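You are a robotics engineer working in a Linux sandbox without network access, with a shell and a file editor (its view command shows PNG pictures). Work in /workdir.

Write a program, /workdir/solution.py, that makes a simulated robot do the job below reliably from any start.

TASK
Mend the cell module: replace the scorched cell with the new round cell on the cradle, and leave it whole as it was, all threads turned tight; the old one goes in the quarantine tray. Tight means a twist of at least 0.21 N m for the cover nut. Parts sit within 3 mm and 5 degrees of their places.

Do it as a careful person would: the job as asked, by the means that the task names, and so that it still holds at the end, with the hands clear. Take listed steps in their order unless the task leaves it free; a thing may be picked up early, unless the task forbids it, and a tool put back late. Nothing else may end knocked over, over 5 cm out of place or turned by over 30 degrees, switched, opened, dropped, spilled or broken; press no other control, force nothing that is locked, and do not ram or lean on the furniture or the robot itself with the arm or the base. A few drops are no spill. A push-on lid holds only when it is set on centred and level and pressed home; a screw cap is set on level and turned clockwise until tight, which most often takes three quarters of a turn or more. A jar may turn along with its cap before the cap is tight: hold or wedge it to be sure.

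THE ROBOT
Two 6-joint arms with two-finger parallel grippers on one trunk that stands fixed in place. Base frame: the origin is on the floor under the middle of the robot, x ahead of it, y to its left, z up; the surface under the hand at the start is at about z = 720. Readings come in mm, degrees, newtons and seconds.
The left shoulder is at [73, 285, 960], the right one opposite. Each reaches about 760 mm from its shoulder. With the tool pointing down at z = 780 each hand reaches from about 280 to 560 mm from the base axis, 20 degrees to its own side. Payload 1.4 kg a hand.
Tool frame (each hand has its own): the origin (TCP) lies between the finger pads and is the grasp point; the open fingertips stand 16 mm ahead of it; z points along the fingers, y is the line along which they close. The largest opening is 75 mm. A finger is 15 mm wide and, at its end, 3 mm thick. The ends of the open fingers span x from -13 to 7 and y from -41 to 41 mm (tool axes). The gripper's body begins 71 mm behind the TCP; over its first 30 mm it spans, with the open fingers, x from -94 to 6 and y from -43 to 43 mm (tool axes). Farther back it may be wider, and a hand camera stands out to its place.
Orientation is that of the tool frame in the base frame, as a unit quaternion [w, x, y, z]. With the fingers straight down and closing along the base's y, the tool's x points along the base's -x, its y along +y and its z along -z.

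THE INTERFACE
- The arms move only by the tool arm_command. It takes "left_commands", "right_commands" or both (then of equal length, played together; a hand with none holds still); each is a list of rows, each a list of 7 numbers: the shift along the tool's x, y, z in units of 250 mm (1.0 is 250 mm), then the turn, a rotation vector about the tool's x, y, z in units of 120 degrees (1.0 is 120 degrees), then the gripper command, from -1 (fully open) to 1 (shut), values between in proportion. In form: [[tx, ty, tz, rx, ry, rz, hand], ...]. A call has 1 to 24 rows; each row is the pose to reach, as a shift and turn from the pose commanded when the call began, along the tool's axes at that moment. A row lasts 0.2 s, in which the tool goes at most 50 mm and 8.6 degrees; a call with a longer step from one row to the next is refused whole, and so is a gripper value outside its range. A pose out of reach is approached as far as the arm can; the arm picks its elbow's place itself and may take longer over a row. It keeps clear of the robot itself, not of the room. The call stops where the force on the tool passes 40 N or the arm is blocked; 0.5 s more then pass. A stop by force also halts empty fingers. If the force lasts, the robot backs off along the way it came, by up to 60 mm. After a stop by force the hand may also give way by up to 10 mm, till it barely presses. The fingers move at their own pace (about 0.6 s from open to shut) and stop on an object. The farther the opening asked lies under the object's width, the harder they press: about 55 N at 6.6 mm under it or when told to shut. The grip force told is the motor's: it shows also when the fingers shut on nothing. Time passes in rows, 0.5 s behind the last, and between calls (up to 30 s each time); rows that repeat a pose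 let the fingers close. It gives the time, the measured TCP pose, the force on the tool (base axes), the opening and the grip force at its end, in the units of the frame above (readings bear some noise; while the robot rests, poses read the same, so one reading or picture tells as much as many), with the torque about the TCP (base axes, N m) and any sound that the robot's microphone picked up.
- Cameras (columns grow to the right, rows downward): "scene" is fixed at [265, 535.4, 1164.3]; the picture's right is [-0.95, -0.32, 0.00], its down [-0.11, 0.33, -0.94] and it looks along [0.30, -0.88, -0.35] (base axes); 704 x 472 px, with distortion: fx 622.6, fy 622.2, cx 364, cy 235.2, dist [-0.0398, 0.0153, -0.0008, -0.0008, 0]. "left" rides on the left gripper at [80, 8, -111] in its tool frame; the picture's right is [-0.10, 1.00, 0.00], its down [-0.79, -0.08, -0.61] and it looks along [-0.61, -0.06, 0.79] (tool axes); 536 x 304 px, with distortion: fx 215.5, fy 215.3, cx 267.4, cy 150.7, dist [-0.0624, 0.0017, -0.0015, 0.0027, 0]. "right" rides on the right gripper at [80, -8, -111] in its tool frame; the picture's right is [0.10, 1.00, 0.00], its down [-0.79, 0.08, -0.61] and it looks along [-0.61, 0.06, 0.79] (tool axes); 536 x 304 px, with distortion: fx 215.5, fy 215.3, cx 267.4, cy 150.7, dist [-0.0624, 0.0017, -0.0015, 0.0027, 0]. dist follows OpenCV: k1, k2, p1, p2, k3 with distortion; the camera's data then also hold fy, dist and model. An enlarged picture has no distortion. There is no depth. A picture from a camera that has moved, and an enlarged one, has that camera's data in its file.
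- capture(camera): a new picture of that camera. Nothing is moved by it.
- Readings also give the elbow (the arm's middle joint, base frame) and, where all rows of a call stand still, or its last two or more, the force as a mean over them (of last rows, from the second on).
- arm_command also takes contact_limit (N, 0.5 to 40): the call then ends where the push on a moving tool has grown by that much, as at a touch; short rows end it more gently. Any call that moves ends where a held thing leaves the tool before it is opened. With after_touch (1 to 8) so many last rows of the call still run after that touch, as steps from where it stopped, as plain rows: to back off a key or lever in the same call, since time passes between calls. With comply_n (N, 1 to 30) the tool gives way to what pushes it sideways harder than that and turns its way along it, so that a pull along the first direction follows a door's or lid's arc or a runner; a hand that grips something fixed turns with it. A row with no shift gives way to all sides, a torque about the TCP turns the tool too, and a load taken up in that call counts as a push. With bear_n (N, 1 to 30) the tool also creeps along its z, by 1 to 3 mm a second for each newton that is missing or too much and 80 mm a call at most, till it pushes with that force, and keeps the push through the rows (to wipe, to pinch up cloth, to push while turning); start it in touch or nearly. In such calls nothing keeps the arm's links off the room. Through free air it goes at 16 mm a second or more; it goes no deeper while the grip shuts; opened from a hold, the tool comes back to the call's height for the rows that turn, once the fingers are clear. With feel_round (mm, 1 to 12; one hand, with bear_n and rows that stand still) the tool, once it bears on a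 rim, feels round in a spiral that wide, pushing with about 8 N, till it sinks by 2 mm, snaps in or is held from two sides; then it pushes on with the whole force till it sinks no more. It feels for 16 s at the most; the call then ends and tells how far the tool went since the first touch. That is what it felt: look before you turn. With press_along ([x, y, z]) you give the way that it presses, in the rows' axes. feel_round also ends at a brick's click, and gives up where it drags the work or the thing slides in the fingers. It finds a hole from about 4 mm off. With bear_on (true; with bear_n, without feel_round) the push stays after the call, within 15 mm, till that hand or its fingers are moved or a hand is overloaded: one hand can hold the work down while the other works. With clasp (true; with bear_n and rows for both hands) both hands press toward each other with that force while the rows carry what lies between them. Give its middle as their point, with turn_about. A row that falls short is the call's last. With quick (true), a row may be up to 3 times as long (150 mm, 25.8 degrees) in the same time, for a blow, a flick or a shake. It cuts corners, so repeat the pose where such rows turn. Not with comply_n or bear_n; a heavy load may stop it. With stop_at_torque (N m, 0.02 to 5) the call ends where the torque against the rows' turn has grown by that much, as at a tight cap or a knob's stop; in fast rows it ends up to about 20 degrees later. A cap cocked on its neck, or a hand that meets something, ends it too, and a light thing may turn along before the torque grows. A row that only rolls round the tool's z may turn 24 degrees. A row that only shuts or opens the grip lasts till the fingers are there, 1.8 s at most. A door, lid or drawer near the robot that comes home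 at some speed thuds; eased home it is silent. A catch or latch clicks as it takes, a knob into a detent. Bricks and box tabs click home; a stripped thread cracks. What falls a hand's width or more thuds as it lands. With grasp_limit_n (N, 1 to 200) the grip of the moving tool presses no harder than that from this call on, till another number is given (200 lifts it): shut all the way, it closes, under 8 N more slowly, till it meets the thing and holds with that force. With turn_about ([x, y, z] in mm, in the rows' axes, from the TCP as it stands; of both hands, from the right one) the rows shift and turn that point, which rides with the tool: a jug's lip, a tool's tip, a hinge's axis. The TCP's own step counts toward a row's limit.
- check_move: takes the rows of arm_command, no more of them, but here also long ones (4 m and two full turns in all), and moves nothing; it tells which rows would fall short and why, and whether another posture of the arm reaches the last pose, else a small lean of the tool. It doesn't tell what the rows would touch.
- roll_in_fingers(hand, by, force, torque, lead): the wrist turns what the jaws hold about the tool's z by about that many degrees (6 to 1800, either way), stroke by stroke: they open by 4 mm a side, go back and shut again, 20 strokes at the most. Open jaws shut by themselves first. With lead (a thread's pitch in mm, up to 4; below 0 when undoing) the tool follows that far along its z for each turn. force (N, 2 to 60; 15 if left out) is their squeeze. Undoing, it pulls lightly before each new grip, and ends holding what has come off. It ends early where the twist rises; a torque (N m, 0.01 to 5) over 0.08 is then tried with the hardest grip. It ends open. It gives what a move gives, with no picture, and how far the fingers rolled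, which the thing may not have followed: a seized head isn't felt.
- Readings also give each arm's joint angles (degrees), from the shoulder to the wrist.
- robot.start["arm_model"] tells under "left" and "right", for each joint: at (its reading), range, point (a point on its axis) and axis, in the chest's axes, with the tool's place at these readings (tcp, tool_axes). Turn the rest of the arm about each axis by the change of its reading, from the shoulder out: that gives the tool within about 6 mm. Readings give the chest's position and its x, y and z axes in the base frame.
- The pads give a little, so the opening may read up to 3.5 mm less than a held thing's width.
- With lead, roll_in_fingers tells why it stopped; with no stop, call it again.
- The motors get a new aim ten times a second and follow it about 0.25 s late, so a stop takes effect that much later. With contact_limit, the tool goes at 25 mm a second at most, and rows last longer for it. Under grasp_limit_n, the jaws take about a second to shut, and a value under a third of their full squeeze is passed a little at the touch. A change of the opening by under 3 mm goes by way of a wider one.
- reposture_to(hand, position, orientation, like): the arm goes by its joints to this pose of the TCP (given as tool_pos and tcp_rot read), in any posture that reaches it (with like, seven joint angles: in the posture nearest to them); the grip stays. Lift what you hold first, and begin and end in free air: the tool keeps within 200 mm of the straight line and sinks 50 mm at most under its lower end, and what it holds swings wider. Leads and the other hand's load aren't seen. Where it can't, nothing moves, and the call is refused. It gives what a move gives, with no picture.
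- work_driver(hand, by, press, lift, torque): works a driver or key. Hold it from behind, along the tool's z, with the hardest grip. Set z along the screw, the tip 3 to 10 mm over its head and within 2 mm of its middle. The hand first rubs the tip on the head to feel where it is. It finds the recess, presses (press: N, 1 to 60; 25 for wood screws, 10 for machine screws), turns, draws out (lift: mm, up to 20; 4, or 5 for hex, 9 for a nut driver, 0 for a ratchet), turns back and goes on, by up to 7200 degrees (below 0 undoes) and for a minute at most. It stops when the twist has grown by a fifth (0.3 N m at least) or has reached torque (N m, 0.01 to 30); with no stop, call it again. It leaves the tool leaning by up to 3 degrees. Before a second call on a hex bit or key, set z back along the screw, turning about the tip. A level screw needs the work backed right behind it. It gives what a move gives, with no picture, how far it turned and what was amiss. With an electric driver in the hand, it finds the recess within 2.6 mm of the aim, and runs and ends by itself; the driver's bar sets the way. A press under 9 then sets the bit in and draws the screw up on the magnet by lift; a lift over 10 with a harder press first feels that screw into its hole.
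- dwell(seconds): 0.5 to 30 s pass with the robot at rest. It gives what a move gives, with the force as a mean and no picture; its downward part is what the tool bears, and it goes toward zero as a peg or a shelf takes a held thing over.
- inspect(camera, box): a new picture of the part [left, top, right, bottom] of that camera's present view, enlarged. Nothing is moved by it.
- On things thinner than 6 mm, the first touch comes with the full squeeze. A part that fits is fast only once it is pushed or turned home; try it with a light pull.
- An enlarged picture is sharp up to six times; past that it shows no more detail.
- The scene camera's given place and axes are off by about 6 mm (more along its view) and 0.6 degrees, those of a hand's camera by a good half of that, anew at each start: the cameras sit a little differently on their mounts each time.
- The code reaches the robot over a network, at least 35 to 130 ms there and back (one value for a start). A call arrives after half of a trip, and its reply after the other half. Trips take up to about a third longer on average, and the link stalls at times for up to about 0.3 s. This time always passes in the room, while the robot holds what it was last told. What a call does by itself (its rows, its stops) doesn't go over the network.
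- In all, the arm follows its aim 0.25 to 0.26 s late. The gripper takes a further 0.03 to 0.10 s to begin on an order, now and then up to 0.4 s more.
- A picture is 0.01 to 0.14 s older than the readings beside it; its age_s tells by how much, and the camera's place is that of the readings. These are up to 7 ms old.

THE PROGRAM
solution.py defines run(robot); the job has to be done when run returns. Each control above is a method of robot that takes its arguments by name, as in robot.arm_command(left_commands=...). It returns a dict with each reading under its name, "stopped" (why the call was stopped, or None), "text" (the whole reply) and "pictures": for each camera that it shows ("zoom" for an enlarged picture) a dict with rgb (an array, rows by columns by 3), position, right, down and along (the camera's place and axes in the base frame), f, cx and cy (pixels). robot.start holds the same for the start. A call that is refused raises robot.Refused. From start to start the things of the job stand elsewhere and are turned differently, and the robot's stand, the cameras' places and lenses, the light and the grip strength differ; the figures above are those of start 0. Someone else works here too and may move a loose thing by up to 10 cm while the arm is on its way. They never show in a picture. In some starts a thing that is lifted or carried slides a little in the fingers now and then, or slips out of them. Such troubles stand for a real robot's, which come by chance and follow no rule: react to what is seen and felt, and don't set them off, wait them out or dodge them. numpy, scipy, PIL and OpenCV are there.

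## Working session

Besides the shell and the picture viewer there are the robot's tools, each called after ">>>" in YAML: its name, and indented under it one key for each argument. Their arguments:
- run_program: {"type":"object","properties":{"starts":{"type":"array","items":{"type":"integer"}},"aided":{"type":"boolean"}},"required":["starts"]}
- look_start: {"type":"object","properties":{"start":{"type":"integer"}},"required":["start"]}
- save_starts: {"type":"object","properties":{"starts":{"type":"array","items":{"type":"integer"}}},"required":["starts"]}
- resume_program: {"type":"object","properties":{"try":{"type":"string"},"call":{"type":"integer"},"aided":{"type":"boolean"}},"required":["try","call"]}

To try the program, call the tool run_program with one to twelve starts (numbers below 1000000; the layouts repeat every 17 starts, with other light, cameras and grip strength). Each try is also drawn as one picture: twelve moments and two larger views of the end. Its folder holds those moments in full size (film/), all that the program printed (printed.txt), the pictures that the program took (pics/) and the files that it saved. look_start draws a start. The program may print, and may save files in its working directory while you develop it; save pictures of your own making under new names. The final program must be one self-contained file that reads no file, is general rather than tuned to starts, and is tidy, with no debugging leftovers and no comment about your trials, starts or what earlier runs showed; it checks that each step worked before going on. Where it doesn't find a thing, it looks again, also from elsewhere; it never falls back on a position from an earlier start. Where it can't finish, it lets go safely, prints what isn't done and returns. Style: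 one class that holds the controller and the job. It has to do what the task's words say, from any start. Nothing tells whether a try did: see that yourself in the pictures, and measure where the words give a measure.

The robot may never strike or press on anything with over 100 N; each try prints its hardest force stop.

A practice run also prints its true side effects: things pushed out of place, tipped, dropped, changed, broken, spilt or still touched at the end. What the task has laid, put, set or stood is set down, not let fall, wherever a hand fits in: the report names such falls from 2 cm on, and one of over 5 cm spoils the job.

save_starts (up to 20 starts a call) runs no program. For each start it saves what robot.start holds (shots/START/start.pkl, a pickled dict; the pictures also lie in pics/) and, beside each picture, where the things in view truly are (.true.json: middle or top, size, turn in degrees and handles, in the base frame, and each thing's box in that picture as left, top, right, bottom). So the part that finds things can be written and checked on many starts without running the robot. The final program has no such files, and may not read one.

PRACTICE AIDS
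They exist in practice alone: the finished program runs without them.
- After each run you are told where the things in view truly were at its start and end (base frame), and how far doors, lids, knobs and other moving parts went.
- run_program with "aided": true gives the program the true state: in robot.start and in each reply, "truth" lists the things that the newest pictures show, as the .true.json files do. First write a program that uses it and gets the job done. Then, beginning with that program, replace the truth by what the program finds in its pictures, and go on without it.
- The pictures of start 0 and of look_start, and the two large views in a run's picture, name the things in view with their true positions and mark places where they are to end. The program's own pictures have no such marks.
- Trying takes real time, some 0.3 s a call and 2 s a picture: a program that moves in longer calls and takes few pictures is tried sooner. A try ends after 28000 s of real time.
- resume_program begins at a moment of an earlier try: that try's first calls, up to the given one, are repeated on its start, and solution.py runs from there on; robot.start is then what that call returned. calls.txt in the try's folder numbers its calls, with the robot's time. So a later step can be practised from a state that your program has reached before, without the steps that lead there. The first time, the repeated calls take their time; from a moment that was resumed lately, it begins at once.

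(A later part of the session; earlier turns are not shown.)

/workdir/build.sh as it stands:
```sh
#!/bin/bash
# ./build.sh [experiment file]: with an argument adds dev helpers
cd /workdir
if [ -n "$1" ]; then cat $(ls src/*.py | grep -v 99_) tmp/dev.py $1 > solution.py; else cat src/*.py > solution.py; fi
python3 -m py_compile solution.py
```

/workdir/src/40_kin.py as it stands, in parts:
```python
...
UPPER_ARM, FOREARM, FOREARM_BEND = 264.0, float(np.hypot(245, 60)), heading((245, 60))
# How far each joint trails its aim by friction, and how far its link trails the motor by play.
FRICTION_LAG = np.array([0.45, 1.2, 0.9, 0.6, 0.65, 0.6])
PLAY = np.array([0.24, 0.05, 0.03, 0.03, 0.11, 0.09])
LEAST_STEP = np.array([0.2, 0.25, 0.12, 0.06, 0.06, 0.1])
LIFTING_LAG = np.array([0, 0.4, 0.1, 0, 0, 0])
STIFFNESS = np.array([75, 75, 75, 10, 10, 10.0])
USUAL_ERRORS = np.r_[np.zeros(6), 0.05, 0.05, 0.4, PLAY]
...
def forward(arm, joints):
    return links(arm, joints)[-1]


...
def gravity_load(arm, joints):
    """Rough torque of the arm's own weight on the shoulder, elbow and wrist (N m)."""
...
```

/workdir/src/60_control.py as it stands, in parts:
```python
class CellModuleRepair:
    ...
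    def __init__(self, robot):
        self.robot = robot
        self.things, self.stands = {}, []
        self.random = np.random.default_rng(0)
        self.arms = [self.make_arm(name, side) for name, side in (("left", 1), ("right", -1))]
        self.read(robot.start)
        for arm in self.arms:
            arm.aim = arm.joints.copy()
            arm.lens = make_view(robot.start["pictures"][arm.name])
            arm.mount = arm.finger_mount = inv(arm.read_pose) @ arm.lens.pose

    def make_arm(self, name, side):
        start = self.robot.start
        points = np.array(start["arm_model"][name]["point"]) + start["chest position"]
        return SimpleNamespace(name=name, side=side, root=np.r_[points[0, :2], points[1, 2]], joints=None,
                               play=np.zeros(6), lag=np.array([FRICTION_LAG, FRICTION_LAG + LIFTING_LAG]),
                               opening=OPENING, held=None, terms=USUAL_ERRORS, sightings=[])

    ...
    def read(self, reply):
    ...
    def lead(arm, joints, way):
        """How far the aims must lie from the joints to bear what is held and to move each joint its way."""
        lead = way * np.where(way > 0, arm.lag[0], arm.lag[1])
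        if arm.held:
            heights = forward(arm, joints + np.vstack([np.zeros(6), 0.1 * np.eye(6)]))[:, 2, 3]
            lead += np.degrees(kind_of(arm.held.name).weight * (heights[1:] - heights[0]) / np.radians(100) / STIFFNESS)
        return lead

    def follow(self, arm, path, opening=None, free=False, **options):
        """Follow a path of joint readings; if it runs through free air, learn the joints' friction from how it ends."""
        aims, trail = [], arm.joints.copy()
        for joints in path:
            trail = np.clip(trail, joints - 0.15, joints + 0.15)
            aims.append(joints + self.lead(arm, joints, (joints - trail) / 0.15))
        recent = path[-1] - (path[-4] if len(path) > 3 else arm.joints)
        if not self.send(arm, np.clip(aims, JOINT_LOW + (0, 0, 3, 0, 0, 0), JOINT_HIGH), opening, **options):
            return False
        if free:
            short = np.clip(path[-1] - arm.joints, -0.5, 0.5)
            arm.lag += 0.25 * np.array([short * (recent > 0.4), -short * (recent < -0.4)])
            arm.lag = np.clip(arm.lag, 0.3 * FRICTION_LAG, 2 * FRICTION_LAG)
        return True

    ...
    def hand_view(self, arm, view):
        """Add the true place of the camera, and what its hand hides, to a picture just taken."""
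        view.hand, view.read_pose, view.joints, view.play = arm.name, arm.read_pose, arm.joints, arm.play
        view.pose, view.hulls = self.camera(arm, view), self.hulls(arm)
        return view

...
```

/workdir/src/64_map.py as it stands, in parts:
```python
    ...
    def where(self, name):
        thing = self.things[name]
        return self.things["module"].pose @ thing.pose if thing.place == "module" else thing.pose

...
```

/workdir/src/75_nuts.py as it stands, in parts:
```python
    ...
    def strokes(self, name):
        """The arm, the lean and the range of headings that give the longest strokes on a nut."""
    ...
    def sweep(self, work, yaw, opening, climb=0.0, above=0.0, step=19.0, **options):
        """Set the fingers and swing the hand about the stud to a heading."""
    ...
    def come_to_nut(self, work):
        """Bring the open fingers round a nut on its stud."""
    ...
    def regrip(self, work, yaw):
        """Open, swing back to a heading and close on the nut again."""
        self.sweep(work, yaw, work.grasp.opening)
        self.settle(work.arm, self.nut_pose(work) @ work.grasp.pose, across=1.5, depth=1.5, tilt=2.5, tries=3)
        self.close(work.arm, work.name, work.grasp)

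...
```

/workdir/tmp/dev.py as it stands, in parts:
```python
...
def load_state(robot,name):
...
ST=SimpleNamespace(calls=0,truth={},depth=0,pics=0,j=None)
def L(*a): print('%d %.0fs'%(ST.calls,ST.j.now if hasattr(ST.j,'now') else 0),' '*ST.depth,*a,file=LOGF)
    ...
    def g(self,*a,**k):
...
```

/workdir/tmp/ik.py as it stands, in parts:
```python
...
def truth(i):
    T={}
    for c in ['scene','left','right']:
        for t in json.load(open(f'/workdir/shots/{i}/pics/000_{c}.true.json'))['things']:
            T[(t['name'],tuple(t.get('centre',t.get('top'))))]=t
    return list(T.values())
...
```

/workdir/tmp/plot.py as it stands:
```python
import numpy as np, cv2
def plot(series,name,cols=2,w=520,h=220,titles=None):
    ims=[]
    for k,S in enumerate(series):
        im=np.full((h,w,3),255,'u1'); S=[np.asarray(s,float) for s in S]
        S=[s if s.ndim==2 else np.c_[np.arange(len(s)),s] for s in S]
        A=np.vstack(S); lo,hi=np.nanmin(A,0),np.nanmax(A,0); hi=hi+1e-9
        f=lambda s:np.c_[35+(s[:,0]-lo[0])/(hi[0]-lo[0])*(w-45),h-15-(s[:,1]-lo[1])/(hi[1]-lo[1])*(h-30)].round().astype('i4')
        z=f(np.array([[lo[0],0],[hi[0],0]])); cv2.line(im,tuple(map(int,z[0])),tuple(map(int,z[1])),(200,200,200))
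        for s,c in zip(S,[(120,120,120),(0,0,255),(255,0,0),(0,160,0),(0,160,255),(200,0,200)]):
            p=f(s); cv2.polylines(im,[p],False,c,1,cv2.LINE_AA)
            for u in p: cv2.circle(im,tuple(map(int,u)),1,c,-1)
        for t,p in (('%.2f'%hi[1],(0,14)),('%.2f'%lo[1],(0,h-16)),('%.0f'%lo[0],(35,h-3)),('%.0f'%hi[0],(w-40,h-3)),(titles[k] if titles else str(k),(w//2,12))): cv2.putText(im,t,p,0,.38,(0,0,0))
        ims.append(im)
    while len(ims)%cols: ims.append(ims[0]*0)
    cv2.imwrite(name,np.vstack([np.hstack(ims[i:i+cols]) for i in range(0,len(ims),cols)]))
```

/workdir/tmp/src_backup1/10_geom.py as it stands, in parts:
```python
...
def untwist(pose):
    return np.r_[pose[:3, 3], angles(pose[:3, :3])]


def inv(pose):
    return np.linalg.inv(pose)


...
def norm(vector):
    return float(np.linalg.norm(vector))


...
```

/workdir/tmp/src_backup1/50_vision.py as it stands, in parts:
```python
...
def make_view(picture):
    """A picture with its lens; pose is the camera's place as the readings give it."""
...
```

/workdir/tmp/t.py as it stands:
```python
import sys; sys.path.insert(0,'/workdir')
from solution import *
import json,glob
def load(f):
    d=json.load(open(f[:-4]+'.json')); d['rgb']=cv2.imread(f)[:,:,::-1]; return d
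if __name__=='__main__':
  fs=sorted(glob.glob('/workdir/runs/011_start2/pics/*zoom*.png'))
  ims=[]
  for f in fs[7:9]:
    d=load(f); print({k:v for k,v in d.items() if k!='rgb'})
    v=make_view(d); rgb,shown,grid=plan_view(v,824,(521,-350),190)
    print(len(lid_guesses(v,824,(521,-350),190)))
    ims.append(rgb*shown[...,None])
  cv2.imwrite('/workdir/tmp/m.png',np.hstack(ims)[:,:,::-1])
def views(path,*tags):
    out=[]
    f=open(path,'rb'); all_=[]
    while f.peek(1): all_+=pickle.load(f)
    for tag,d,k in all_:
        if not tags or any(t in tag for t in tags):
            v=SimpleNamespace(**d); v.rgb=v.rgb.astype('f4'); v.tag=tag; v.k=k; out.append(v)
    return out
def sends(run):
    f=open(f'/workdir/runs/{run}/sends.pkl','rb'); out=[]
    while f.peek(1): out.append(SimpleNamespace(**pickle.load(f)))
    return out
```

View /workdir/tmp/m.png

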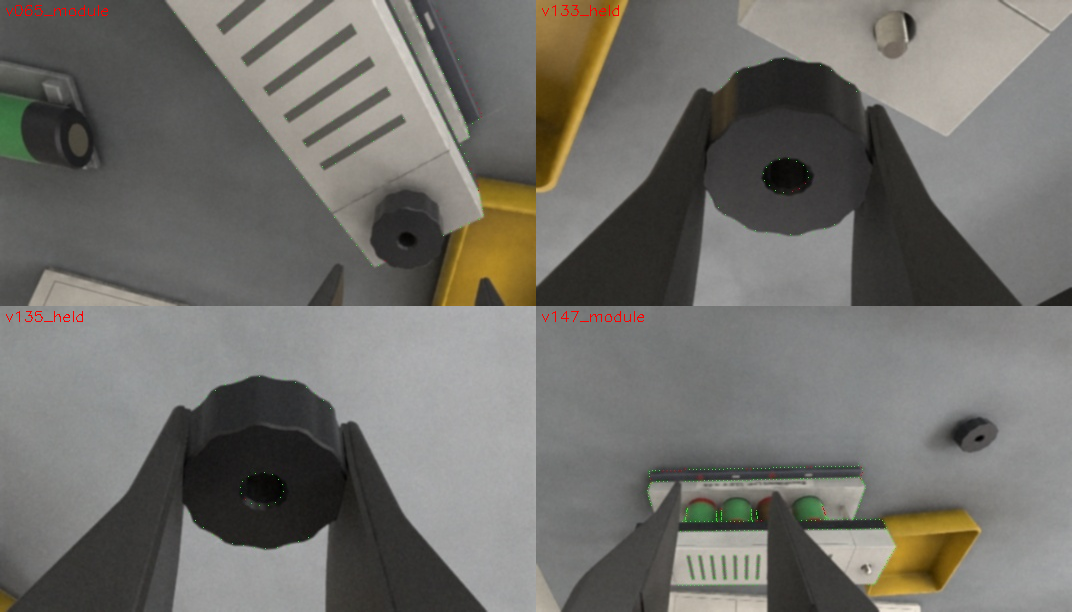

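```bash
cd /workdir/tmp && cat > t8.py <<'E'
from t import *
from plot import plot
A={'left':SimpleNamespace(side=1,root=np.array([60,300,960.])),'right':SimpleNamespace(side=-1,root=np.array([60,-300,960.]))}
R=[]
for k,run in enumerate(('025_start0','025_start2','025_start8','025_start14')):
  for d in sends(run):
    if d.k.get('quick') or (d.gap1<60 and d.gap1<30 and not d.held) or 'lower' in d.by or 'grip' in d.by or 'release' in d.by[-1:]: continue
    aims=np.vstack([d.aim0,d.aims]); rec=aims[-1]-aims[max(-4,-len(aims))]; mv=d.after-d.before
    way=np.where((np.abs(mv)>0.25)&(np.sign(rec)==np.sign(mv))&(np.abs(rec)>0.2),np.sign(mv),0)
    R.append((k*2+(d.arm=='left'),'settle' in d.by,way,aims[-1]-d.after,gravity_load(A[d.arm],d.after),d.after))
for J in (0,1,2,3,4,5):
  for w in (1,-1):
    for st in (False,True):
      S=[r for r in R if r[2][J]==w and r[1]==st]
      if len(S)<8: continue
      y=np.array([r[3][J] for r in S]); g=np.array([r[4][min(max(J-1,0),2)] for r in S]); ids=np.array([r[0] for r in S])
      Xm=np.c_[np.ones(len(y)),g-g.mean()]; c=np.linalg.lstsq(Xm,y,None)[0]
      per=[(y-Xm@c)[ids==i].mean() for i in range(8) if (ids==i).sum()>3]
      print('J%d %+d %s n%d load %.1f..%.1f mean %.2f slope %.3f sd %.2f'%(J+1,w,'settle' if st else 'move  ',len(y),g.min(),g.max(),c[0],c[1],(y-Xm@c).std()),np.round(per,2))
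n=0
for d in sends('025_start0'):
    if 'settle' in d.by and n<16: n+=1; print(d.call,'aim-before',(d.aims[-1]-d.before)[:4].round(2),'moved',(d.after-d.before)[:4].round(1),'J3',d.after[2])
E
python3 t8.py
```

```text
J1 +1 move   n35 load 3.5..12.7 mean 0.42 slope -0.011 sd 0.13 [-0.09 -0.    0.07  0.17 -0.04 -0.02 -0.02]
J1 -1 move   n37 load 3.2..13.1 mean -0.40 slope -0.004 sd 0.11 [ 0.02 -0.02 -0.06  0.02  0.02 -0.06]
J1 -1 settle n21 load 11.0..12.8 mean -0.35 slope -0.227 sd 0.13 [-0.04]
J2 +1 move   n34 load 4.7..13.2 mean 1.17 slope 0.107 sd 0.28 [ 0.29 -0.21 -0.08  0.21 -0.04  0.   -0.1 ]
J2 -1 move   n36 load 3.2..12.5 mean -1.06 slope -0.095 sd 0.19 [-0.19  0.24  0.13 -0.22  0.01 -0.02  0.  ]
J2 -1 settle n17 load 11.0..12.8 mean -1.32 slope -0.099 sd 0.18 [ 0.14 -0.15]
J3 +1 move   n47 load 3.9..5.7 mean 0.74 slope 0.458 sd 0.28 [-0.03  0.05  0.01  0.11  0.16 -0.03 -0.24]
J3 +1 settle n26 load 4.8..5.0 mean 0.34 slope -0.125 sd 0.38 [ 0.12 -0.34  0.24  0.04]
J3 -1 move   n38 load 4.2..5.8 mean -1.15 slope 0.072 sd 0.52 [-0.24  0.02  0.1  -0.21  0.24  0.01  0.1 ]
J3 -1 settle n37 load 4.8..5.1 mean -0.80 slope 1.670 sd 0.44 [-0.08 -0.21  0.21  0.14]
J4 +1 move   n33 load -0.1..0.7 mean 0.73 slope 0.507 sd 0.28 [ 0.05  0.06 -0.04 -0.09 -0.01 -0.03  0.05]
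J4 +1 settle n11 load -0.0..-0.0 mean 0.50 slope 1.931 sd 0.16 [-0.03  0.04]
J4 -1 move   n48 load -0.0..0.8 mean -0.80 slope -0.726 sd 0.27 [ 0.07 -0.04  0.    0.02 -0.26 -0.09  0.16]
J4 -1 settle n17 load -0.0..0.0 mean -0.39 slope -1.919 sd 0.21 [-0.09  0.06]
J5 +1 move   n31 load 0.1..0.8 mean 0.67 slope 0.028 sd 0.20 [-0.05  0.07 -0.02 -0.16 -0.09]
J5 +1 settle n16 load -0.1..0.0 mean 0.52 slope -2.542 sd 0.09 [ 0.06 -0.04]
J5 -1 move   n43 load -0.0..0.7 mean -0.71 slope -0.305 sd 0.16 [ 0.04  0.01 -0.05 -0.01  0.02 -0.03  0.01]
J5 -1 settle n19 load -0.0..-0.0 mean -0.58 slope -0.605 sd 0.08 [-0.02]
J6 +1 move   n34 load -0.0..0.7 mean 0.71 slope 0.370 sd 0.18 [ 0.12 -0.02  0.02  0.13 -0.06 -0.21]
J6 -1 move   n58 load -0.1..0.8 mean -0.68 slope -0.097 sd 0.19 [-0.16  0.01 -0.02  0.04  0.01  0.11 -0.04  0.11]
68 aim-before [ 0.    0.   -1.94  0.83] moved [ 0.1  0.  -0.7  0.3] J3 49.1
69 aim-before [-0.73  0.   -1.34  0.  ] moved [-0.2  0.  -0.7 -0.1] J3 48.4
70 aim-before [0.   0.   1.56 0.  ] moved [0.1 0.  1.1 0.1] J3 49.5
74 aim-before [-0.88  0.   -1.81  0.85] moved [-0.5 -0.2 -0.7  0.1] J3 48.7
78 aim-before [ 0.    0.   -1.83 -0.94] moved [ 0.   0.  -0.9 -0.3] J3 49.0
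79 aim-before [0.   0.   1.24 0.97] moved [0.1 0.  1.  0.2] J3 50.0
80 aim-before [ 0.    0.   -1.9   0.82] moved [ 0.   0.  -1.4  0.4] J3 48.6
84 aim-before [ 0.    0.   -1.93  0.  ] moved [ 0.1 -0.1 -1.7  0.2] J3 47.9
85 aim-before [0.   0.   1.63 0.98] moved [0.1 0.1 0.5 0.6] J3 48.4
86 aim-before [0. 0. 0. 0.] moved [0. 0. 0. 0.] J3 48.4
90 aim-before [-0.66  0.   -2.01  0.  ] moved [-0.1 -0.1 -0.7 -0.1] J3 48.9
94 aim-before [-0.69  0.   -2.04 -1.02] moved [-0.2  0.1  0.  -1. ] J3 49.9
95 aim-before [ 0.   -2.19  1.2   0.94] moved [ 0.1 -0.5  0.8  0.3] J3 50.7
96 aim-before [ 0.   -1.75 -1.62 -1.01] moved [ 0.  -0.1 -0.7 -0.3] J3 50.0
100 aim-before [ 0.   -1.84 -1.69 -0.97] moved [ 0.  -0.2 -1.1 -0.1] J3 48.1
101 aim-before [0.   0.   1.23 1.11] moved [0.  0.1 0.1 0.9] J3 48.2
```

```bash
cd /workdir/tmp && cat ../runs/025_start0/pics/161_zoom.json | cut -c1-600; echo; cat > t8.py <<'E'
from t import *
for run in ('025_start0','025_start8'):
  j=load_state(None,f'/workdir/runs/{run}/s1.pkl')
  V=views(f'/workdir/runs/{run}/views.pkl'); P=[make_view(load(f)) for f in sorted(glob.glob(f'/workdir/runs/{run}/pics/*zoom.png'))]
  ref={}
  for v in V:
    p=min(P,key=lambda p:np.abs(p.rgb[::8,::8]-v.rgb[::8,::8]).mean() if p.rgb.shape==v.rgb.shape else 1e9)
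    m=inv(v.read_pose)@p.pose; r=ref.setdefault(v.hand,m); print(v.tag,untwist(m@inv(r)).round(2),end=' | ')
  print()
E
python3 t8.py | fold -w 220
```

```text
{"position": [597.3, -208.9, 965.0], "right": [-0.7188, -0.6934, -0.0493], "down": [-0.4927, 0.4582, 0.7399], "along": [-0.4905, 0.5561, -0.671], "f": 837.6, "cx": 246.6, "cy": 214.7, "age_s": 0.04}

10 module [ 0.  0.  0. -0. -0. -0.] | 13 module [ 0.  0. -0. -0.  0. -0.] | 16 module [-0.06  0.3  -0.03 -0.09  0.05  0.02] | 19 module [-0.06  0.03  0.08 -0.07  0.06  0.11] | 22 module [-0.28  0.02 -0.35  0.08  0.03  0.
05] | 25 module [ 0.44 -0.12  0.15  0.07 -0.05  0.09] | 28 module [ 0.27  0.22 -0.01 -0.14  0.   -0.04] | 31 module [ 0.31  0.26 -0.02 -0.13  0.01  0.02] | 34 module [ 0.08  0.07  0.38 -0.05 -0.06 -0.08] | 36 module [ 0.
09  0.34  0.23 -0.04  0.1   0.03] | 38 module [-1.11 -0.13 -0.53  0.   -0.19 -0.01] | 40 module [-0.15  0.39 -0.22 -0.11  0.11 -0.08] | 42 module [-0.16  0.02 -0.19  0.02 -0.    0.12] | 44 module [-0.19  0.03 -0.01  0.02
  0.02 -0.02] | 46 module [-0.42  0.14 -0.5  -0.01 -0.09  0.1 ] | 49 module [ 0.45 -0.04  0.23 -0.17 -0.12 -0.01] | 52 module [-0.17 -0.03  0.34 -0.13  0.09 -0.02] | 54 module [ 0.1  -0.04  0.36 -0.16  0.07  0.05] | 57 m
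odule [ 0.58  0.38  0.02 -0.12 -0.14  0.09] | 59 module [ 0.19 -0.17 -0.26 -0.04 -0.04  0.02] | 62 module [-0.05 -0.37  0.02 -0.14  0.11 -0.12] | 65 module [ 0.02  0.03  0.26 -0.1  -0.03  0.02] | 133 held [-0.71 -1.48 -0
.99  0.2   0.06 -0.25] | 135 held [ 0.02 -0.28  0.54 -0.07 -0.03  0.04] | 144 left nut [ 0.07 -0.01 -0.17 -0.14  0.09  0.04] | 147 module [-0.01  0.09  0.33 -0.06  0.08 -0.07] | 
9 module [ 0.  0.  0. -0.  0. -0.] | 12 module [-0.15  0.21 -0.13 -0.07 -0.04 -0.03] | 15 module [-0.15  0.48 -0.17  0.04 -0.   -0.01] | 18 module [-0.11  0.21 -0.49  0.01 -0.06 -0.01] | 21 module [-0.24  0.1   0.17  0.0
5 -0.1   0.11] | 24 module [ 0.  0.  0.  0. -0. -0.] | 27 module [ 0.09 -0.01 -0.21 -0.08 -0.07 -0.17] | 30 module [ 0.19 -0.12 -0.22 -0.08 -0.01 -0.17] | 33 module [-0.04 -0.02 -0.1  -0.03 -0.14 -0.09] | 35 module [ 0.1
6 -0.67 -0.36  0.01 -0.12 -0.2 ] | 37 module [-0.11  0.19 -0.11  0.07 -0.13  0.01] | 39 module [-0.14 -0.21 -0.25  0.1  -0.03  0.02] | 42 module [ 0.14  0.11  0.    0.1  -0.    0.12] | 44 module [-0.11  0.54  0.12  0.15 
 0.04  0.01] | 46 module [-0.01  0.62 -0.17 -0.    0.01  0.18] | 49 module [-0.14  0.04  0.32 -0.13 -0.03 -0.09] | 51 module [ 0.11 -0.12  0.01  0.1  -0.13 -0.16] | 53 module [-0.07 -0.25  0.36 -0.    0.01 -0.11] | 55 mo
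dule [ 0.02 -0.28 -0.1  -0.04 -0.05 -0.01] | 57 module [ 0.5   0.12 -0.15 -0.05  0.03 -0.07] | 59 module [-0.41  0.56  0.3  -0.25 -0.12 -0.26] | 63 module [-0.95  0.18 -0.02  0.   -0.07 -0.06] | 
```

```bash
cd /workdir && python3 - <<'E'
def sub(path,a,b,cnt=1):
    s=open(path).read(); assert a in s,(path,a); open(path,'w').write(s.replace(a,b,cnt))
sub('src/60_control.py',"            arm.mount = arm.finger_mount = inv(arm.read_pose) @ arm.lens.pose","            arm.mount = arm.finger_mount = arm.given_mount = inv(arm.read_pose) @ arm.lens.pose")
sub('src/60_control.py',"        view.hand, view.read_pose, view.joints","        arm.read_pose = view.pose @ inv(arm.given_mount)\n        view.hand, view.read_pose, view.joints")
sub('src/60_control.py',"        lead = way * np.where(way > 0, arm.lag[0], arm.lag[1])\n","""        load = np.r_[0, np.abs(gravity_load(arm, joints)), 0, 0]
        lead = way * (np.where(way > 0, arm.lag[0], arm.lag[1]) + LOAD_LAG * load)
""")
sub('src/60_control.py',"lag=np.array([FRICTION_LAG, FRICTION_LAG + LIFTING_LAG])","lag=FRICTION_LAG.copy()")
sub('src/60_control.py',"arm.lag = np.clip(arm.lag, 0.3 * FRICTION_LAG, 2 * FRICTION_LAG)","arm.lag = np.clip(arm.lag, FRICTION_LAG - 0.4, FRICTION_LAG + 0.4)")
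sub('src/60_control.py',"arm.lag += 0.25 *","arm.lag += 0.15 *")
sub('src/60_control.py',"        recent = path[-1]","        aims += aims[-1:] * (3 if options.get(\"quick\") else 1)\n        recent = path[-1]")
sub('src/40_kin.py',"FRICTION_LAG = np.array([0.45, 1.2, 0.9, 0.6, 0.65, 0.6])","FRICTION_LAG = np.array([[0.42, 0.25, 0.7, 0.5, 0.6, 0.65], [0.42, 0.2, 1.0, 0.5, 0.6, 0.65]])\nLOAD_LAG = np.array([0, 0.1, 0, 0.55, 0, 0])")
sub('src/40_kin.py',"LIFTING_LAG = np.array([0, 0.4, 0.1, 0, 0, 0])\n","")
sub('src/40_kin.py',"# How far each joint trails its aim by friction, and how far its link trails the motor by play.","# How far each joint trails its aim by friction, either way and per N m of load, and how far its link trails the motor by play.")
E
cat > tmp/e.py <<'E'
def run(robot):
    j=load_state(robot,'/workdir/runs/025_start0/s1.pkl'); ST.calls=j.calls; ST.j=j
    for a in j.arms: a.lag=FRICTION_LAG.copy(); a.given_mount=inv(forward(a,np.delete(pickle.load(open('/workdir/shots/0/start.pkl','rb'))[a.name+'_joint angles'],2)))@a.lens.pose
    work=j.strokes('left nut'); arm=work.arm; j.come_to_nut(work); j.regrip(work,work.low)
    for k in range(22):
        j.sweep(work,work.yaw+(2 if k<14 else 12),None,step=3)
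        t=ST.truth.get('module base',[{}])[0]; n=min(ST.truth['cover nut'],key=lambda t:norm(np.array(t['centre'])-work.foot))
        L('yaw',work.yaw-work.low,'lag6 %.1f'%(arm.aim-arm.joints)[5],'Mz',arm.moment[2],'F',arm.force,t.get('centre'),t.get('yaw'),'nut',n['yaw'],n['centre'])
E
./build.sh tmp/e.py
```

```text
(no output)
```

>>> resume_program:
  try: "025_start0"
  call: 62
  aided: true

```text
start 0: the program ran to its end; ended at 200 s after 31 calls; force stops 0; side effects: rw nut0 is still touched; picture: runs/026_start0/film.png
truly, at the start (base frame, mm): module base middle [480.0, -216.0, 776.0], turned -123.0 degrees; round cell middle [511.0, -168.0, 765.0], turned -123.0 degrees; round cell middle [470.0, -231.0, 765.0], turned -123.0 degrees; round cell middle [450.0, -263.0, 765.0], turned -123.0 degrees; round cell middle [631.0, -333.0, 741.0], turned 16.0 degrees; cell comb middle [480.0, -216.0, 798.0], turned -123.0 degrees; module cover middle [480.0, -216.0, 814.0], turned -123.0 degrees; cover nut middle [531.0, -137.0, 833.0], turned -123.0 degrees; cover nut middle [429.0, -295.0, 833.0], turned -123.0 degrees; scorched cell middle [490.0, -200.0, 765.0], turned -123.0 degrees; bin top [590.0, -23.0, 724.0], turned -162.0 degrees; quarantine tray middle [590.0, -23.0, 737.0], turned -162.0 degrees; cradle middle [631.0, -333.0, 726.0], turned -74.0 degrees
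truly, at the end (base frame, mm): module base middle [480.0, -216.0, 776.0], turned -123.0 degrees; round cell middle [511.0, -168.0, 765.0], turned -123.0 degrees; round cell middle [470.0, -231.0, 765.0], turned -123.0 degrees; round cell middle [450.0, -263.0, 765.0], turned -123.0 degrees; round cell middle [631.0, -333.0, 741.0], turned 16.0 degrees; cell comb middle [480.0, -216.0, 799.0], turned -123.0 degrees; module cover middle [480.0, -216.0, 815.0], turned -123.0 degrees; cover nut middle [531.0, -137.0, 834.0], turned 1.0 degrees; cover nut middle [429.0, -295.0, 833.0], turned -123.0 degrees; bin top [590.0, -23.0, 724.0], turned -162.0 degrees; quarantine tray middle [590.0, -23.0, 737.0], turned -162.0 degrees; cradle middle [631.0, -333.0, 726.0], turned -74.0 degrees; leaflet middle [835.0, -116.0, 853.0], turned -85.0 degrees
```

```bash
cd /workdir && cut -c1-170 runs/026_start0/log.txt
```

```text
62 147s  strokes left nut = work(R G(172 w27) -88..127 yaw 20 rise 0.0)  (0)
65 153s  examine R module = <478.8 -227.5 719.4 h-124.5 z(0.00 -0.01)> [0.88 153] T[480.0, -216.0, 776.0] y-123.0 t0 (1)
70 162s  settle R = False err[0.3 1.4 1. ] [-0.1  0.2  0.2] (3)
71 163s  close R left nut G(172 w27) = None gap 25.6 55 (1)
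72 164s  yaw 2.0 lag6 -1.4 Mz -0.2 F [13.7  4.7  2.3] [480.0, -216.0, 776.0] -123.0 nut -122.0 [531.0, -137.0, 833.0]
73 166s  yaw 4.0 lag6 -1.5 Mz -0.18 F [11.4  4.   2. ] [480.0, -216.0, 776.0] -123.0 nut -120.0 [531.0, -137.0, 833.0]
74 167s  yaw 6.0 lag6 -1.1 Mz -0.16 F [1.1 1.5 3.4] [480.0, -216.0, 776.0] -123.0 nut -117.0 [531.0, -137.0, 833.0]
75 169s  yaw 8.0 lag6 -1.2 Mz -0.17 F [-16.8  -5.6   0. ] [480.0, -216.0, 776.0] -123.0 nut -115.0 [531.0, -137.0, 833.0]
76 170s  yaw 10.0 lag6 -1.3 Mz -0.16 F [10.2  4.2  1.3] [480.0, -216.0, 776.0] -123.0 nut -114.0 [531.0, -137.0, 833.0]
77 171s  yaw 12.0 lag6 -1.4 Mz -0.17 F [-1.2  0.1  3.4] [480.0, -216.0, 776.0] -123.0 nut -112.0 [531.0, -137.0, 833.0]
78 173s  yaw 14.0 lag6 -1.4 Mz -0.16 F [-10.9  -2.1  -0.1] [480.0, -216.0, 776.0] -123.0 nut -110.0 [531.0, -137.0, 833.0]
79 174s  yaw 16.0 lag6 -1.1 Mz -0.15 F [-17.1  -5.2  -0.1] [480.0, -216.0, 776.0] -123.0 nut -107.0 [531.0, -137.0, 834.0]
80 176s  yaw 18.0 lag6 -1.4 Mz -0.17 F [6.5 2.9 0.9] [480.0, -216.0, 776.0] -123.0 nut -106.0 [531.0, -137.0, 833.0]
81 177s  yaw 20.0 lag6 -1.1 Mz -0.18 F [1.8 0.1 0.7] [480.0, -216.0, 776.0] -123.0 nut -103.0 [531.0, -137.0, 833.0]
82 178s  yaw 22.0 lag6 -1.3 Mz -0.11 F [-7.1 -1.1 -0.2] [480.0, -216.0, 776.0] -123.0 nut -102.0 [531.0, -137.0, 833.0]
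83 180s  yaw 24.0 lag6 -1.2 Mz -0.13 F [-6.8 -1.6  1.1] [480.0, -216.0, 776.0] -123.0 nut -99.0 [531.0, -137.0, 833.0]
84 181s  yaw 26.0 lag6 -1.2 Mz -0.14 F [-14.2  -3.1   0.6] [480.0, -216.0, 776.0] -123.0 nut -97.0 [531.0, -137.0, 834.0]
85 182s  yaw 28.0 lag6 -1.2 Mz -0.17 F [6. 2. 1.] [480.0, -216.0, 776.0] -123.0 nut -95.0 [531.0, -137.0, 834.0]
86 185s  yaw 40.0 lag6 -1.1 Mz -0.18 F [-15.4  -4.8  -0.4] [480.0, -216.0, 776.0] -123.0 nut -83.0 [532.0, -137.0, 834.0]
87 187s  yaw 52.0 lag6 -0.9 Mz -0.14 F [-9.3 -2.7  0.4] [481.0, -216.0, 776.0] -123.0 nut -71.0 [532.0, -137.0, 834.0]
88 189s  yaw 64.0 lag6 -0.8 Mz -0.11 F [-11.   -4.3   0.3] [480.0, -216.0, 776.0] -123.0 nut -59.0 [532.0, -137.0, 834.0]
89 191s  yaw 76.0 lag6 -1.0 Mz -0.17 F [-16.8  -5.7   0.6] [480.0, -216.0, 776.0] -123.0 nut -47.0 [531.0, -137.0, 834.0]
90 194s  yaw 88.0 lag6 -0.9 Mz -0.1 F [ 0.  -0.1  1.2] [480.0, -216.0, 776.0] -123.0 nut -35.0 [531.0, -137.0, 834.0]
91 196s  yaw 100.0 lag6 -1.1 Mz -0.14 F [-13.1  -4.9  -1.1] [480.0, -216.0, 776.0] -123.0 nut -23.0 [531.0, -137.0, 834.0]
92 198s  yaw 112.0 lag6 -1.3 Mz -0.09 F [-2.2 -1.  -1.1] [480.0, -216.0, 776.0] -123.0 nut -11.0 [531.0, -137.0, 834.0]
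93 200s  yaw 124.0 lag6 -0.9 Mz -0.14 F [-0.7 -1.1  0.6] [480.0, -216.0, 776.0] -123.0 nut 1.0 [531.0, -137.0, 834.0]
```

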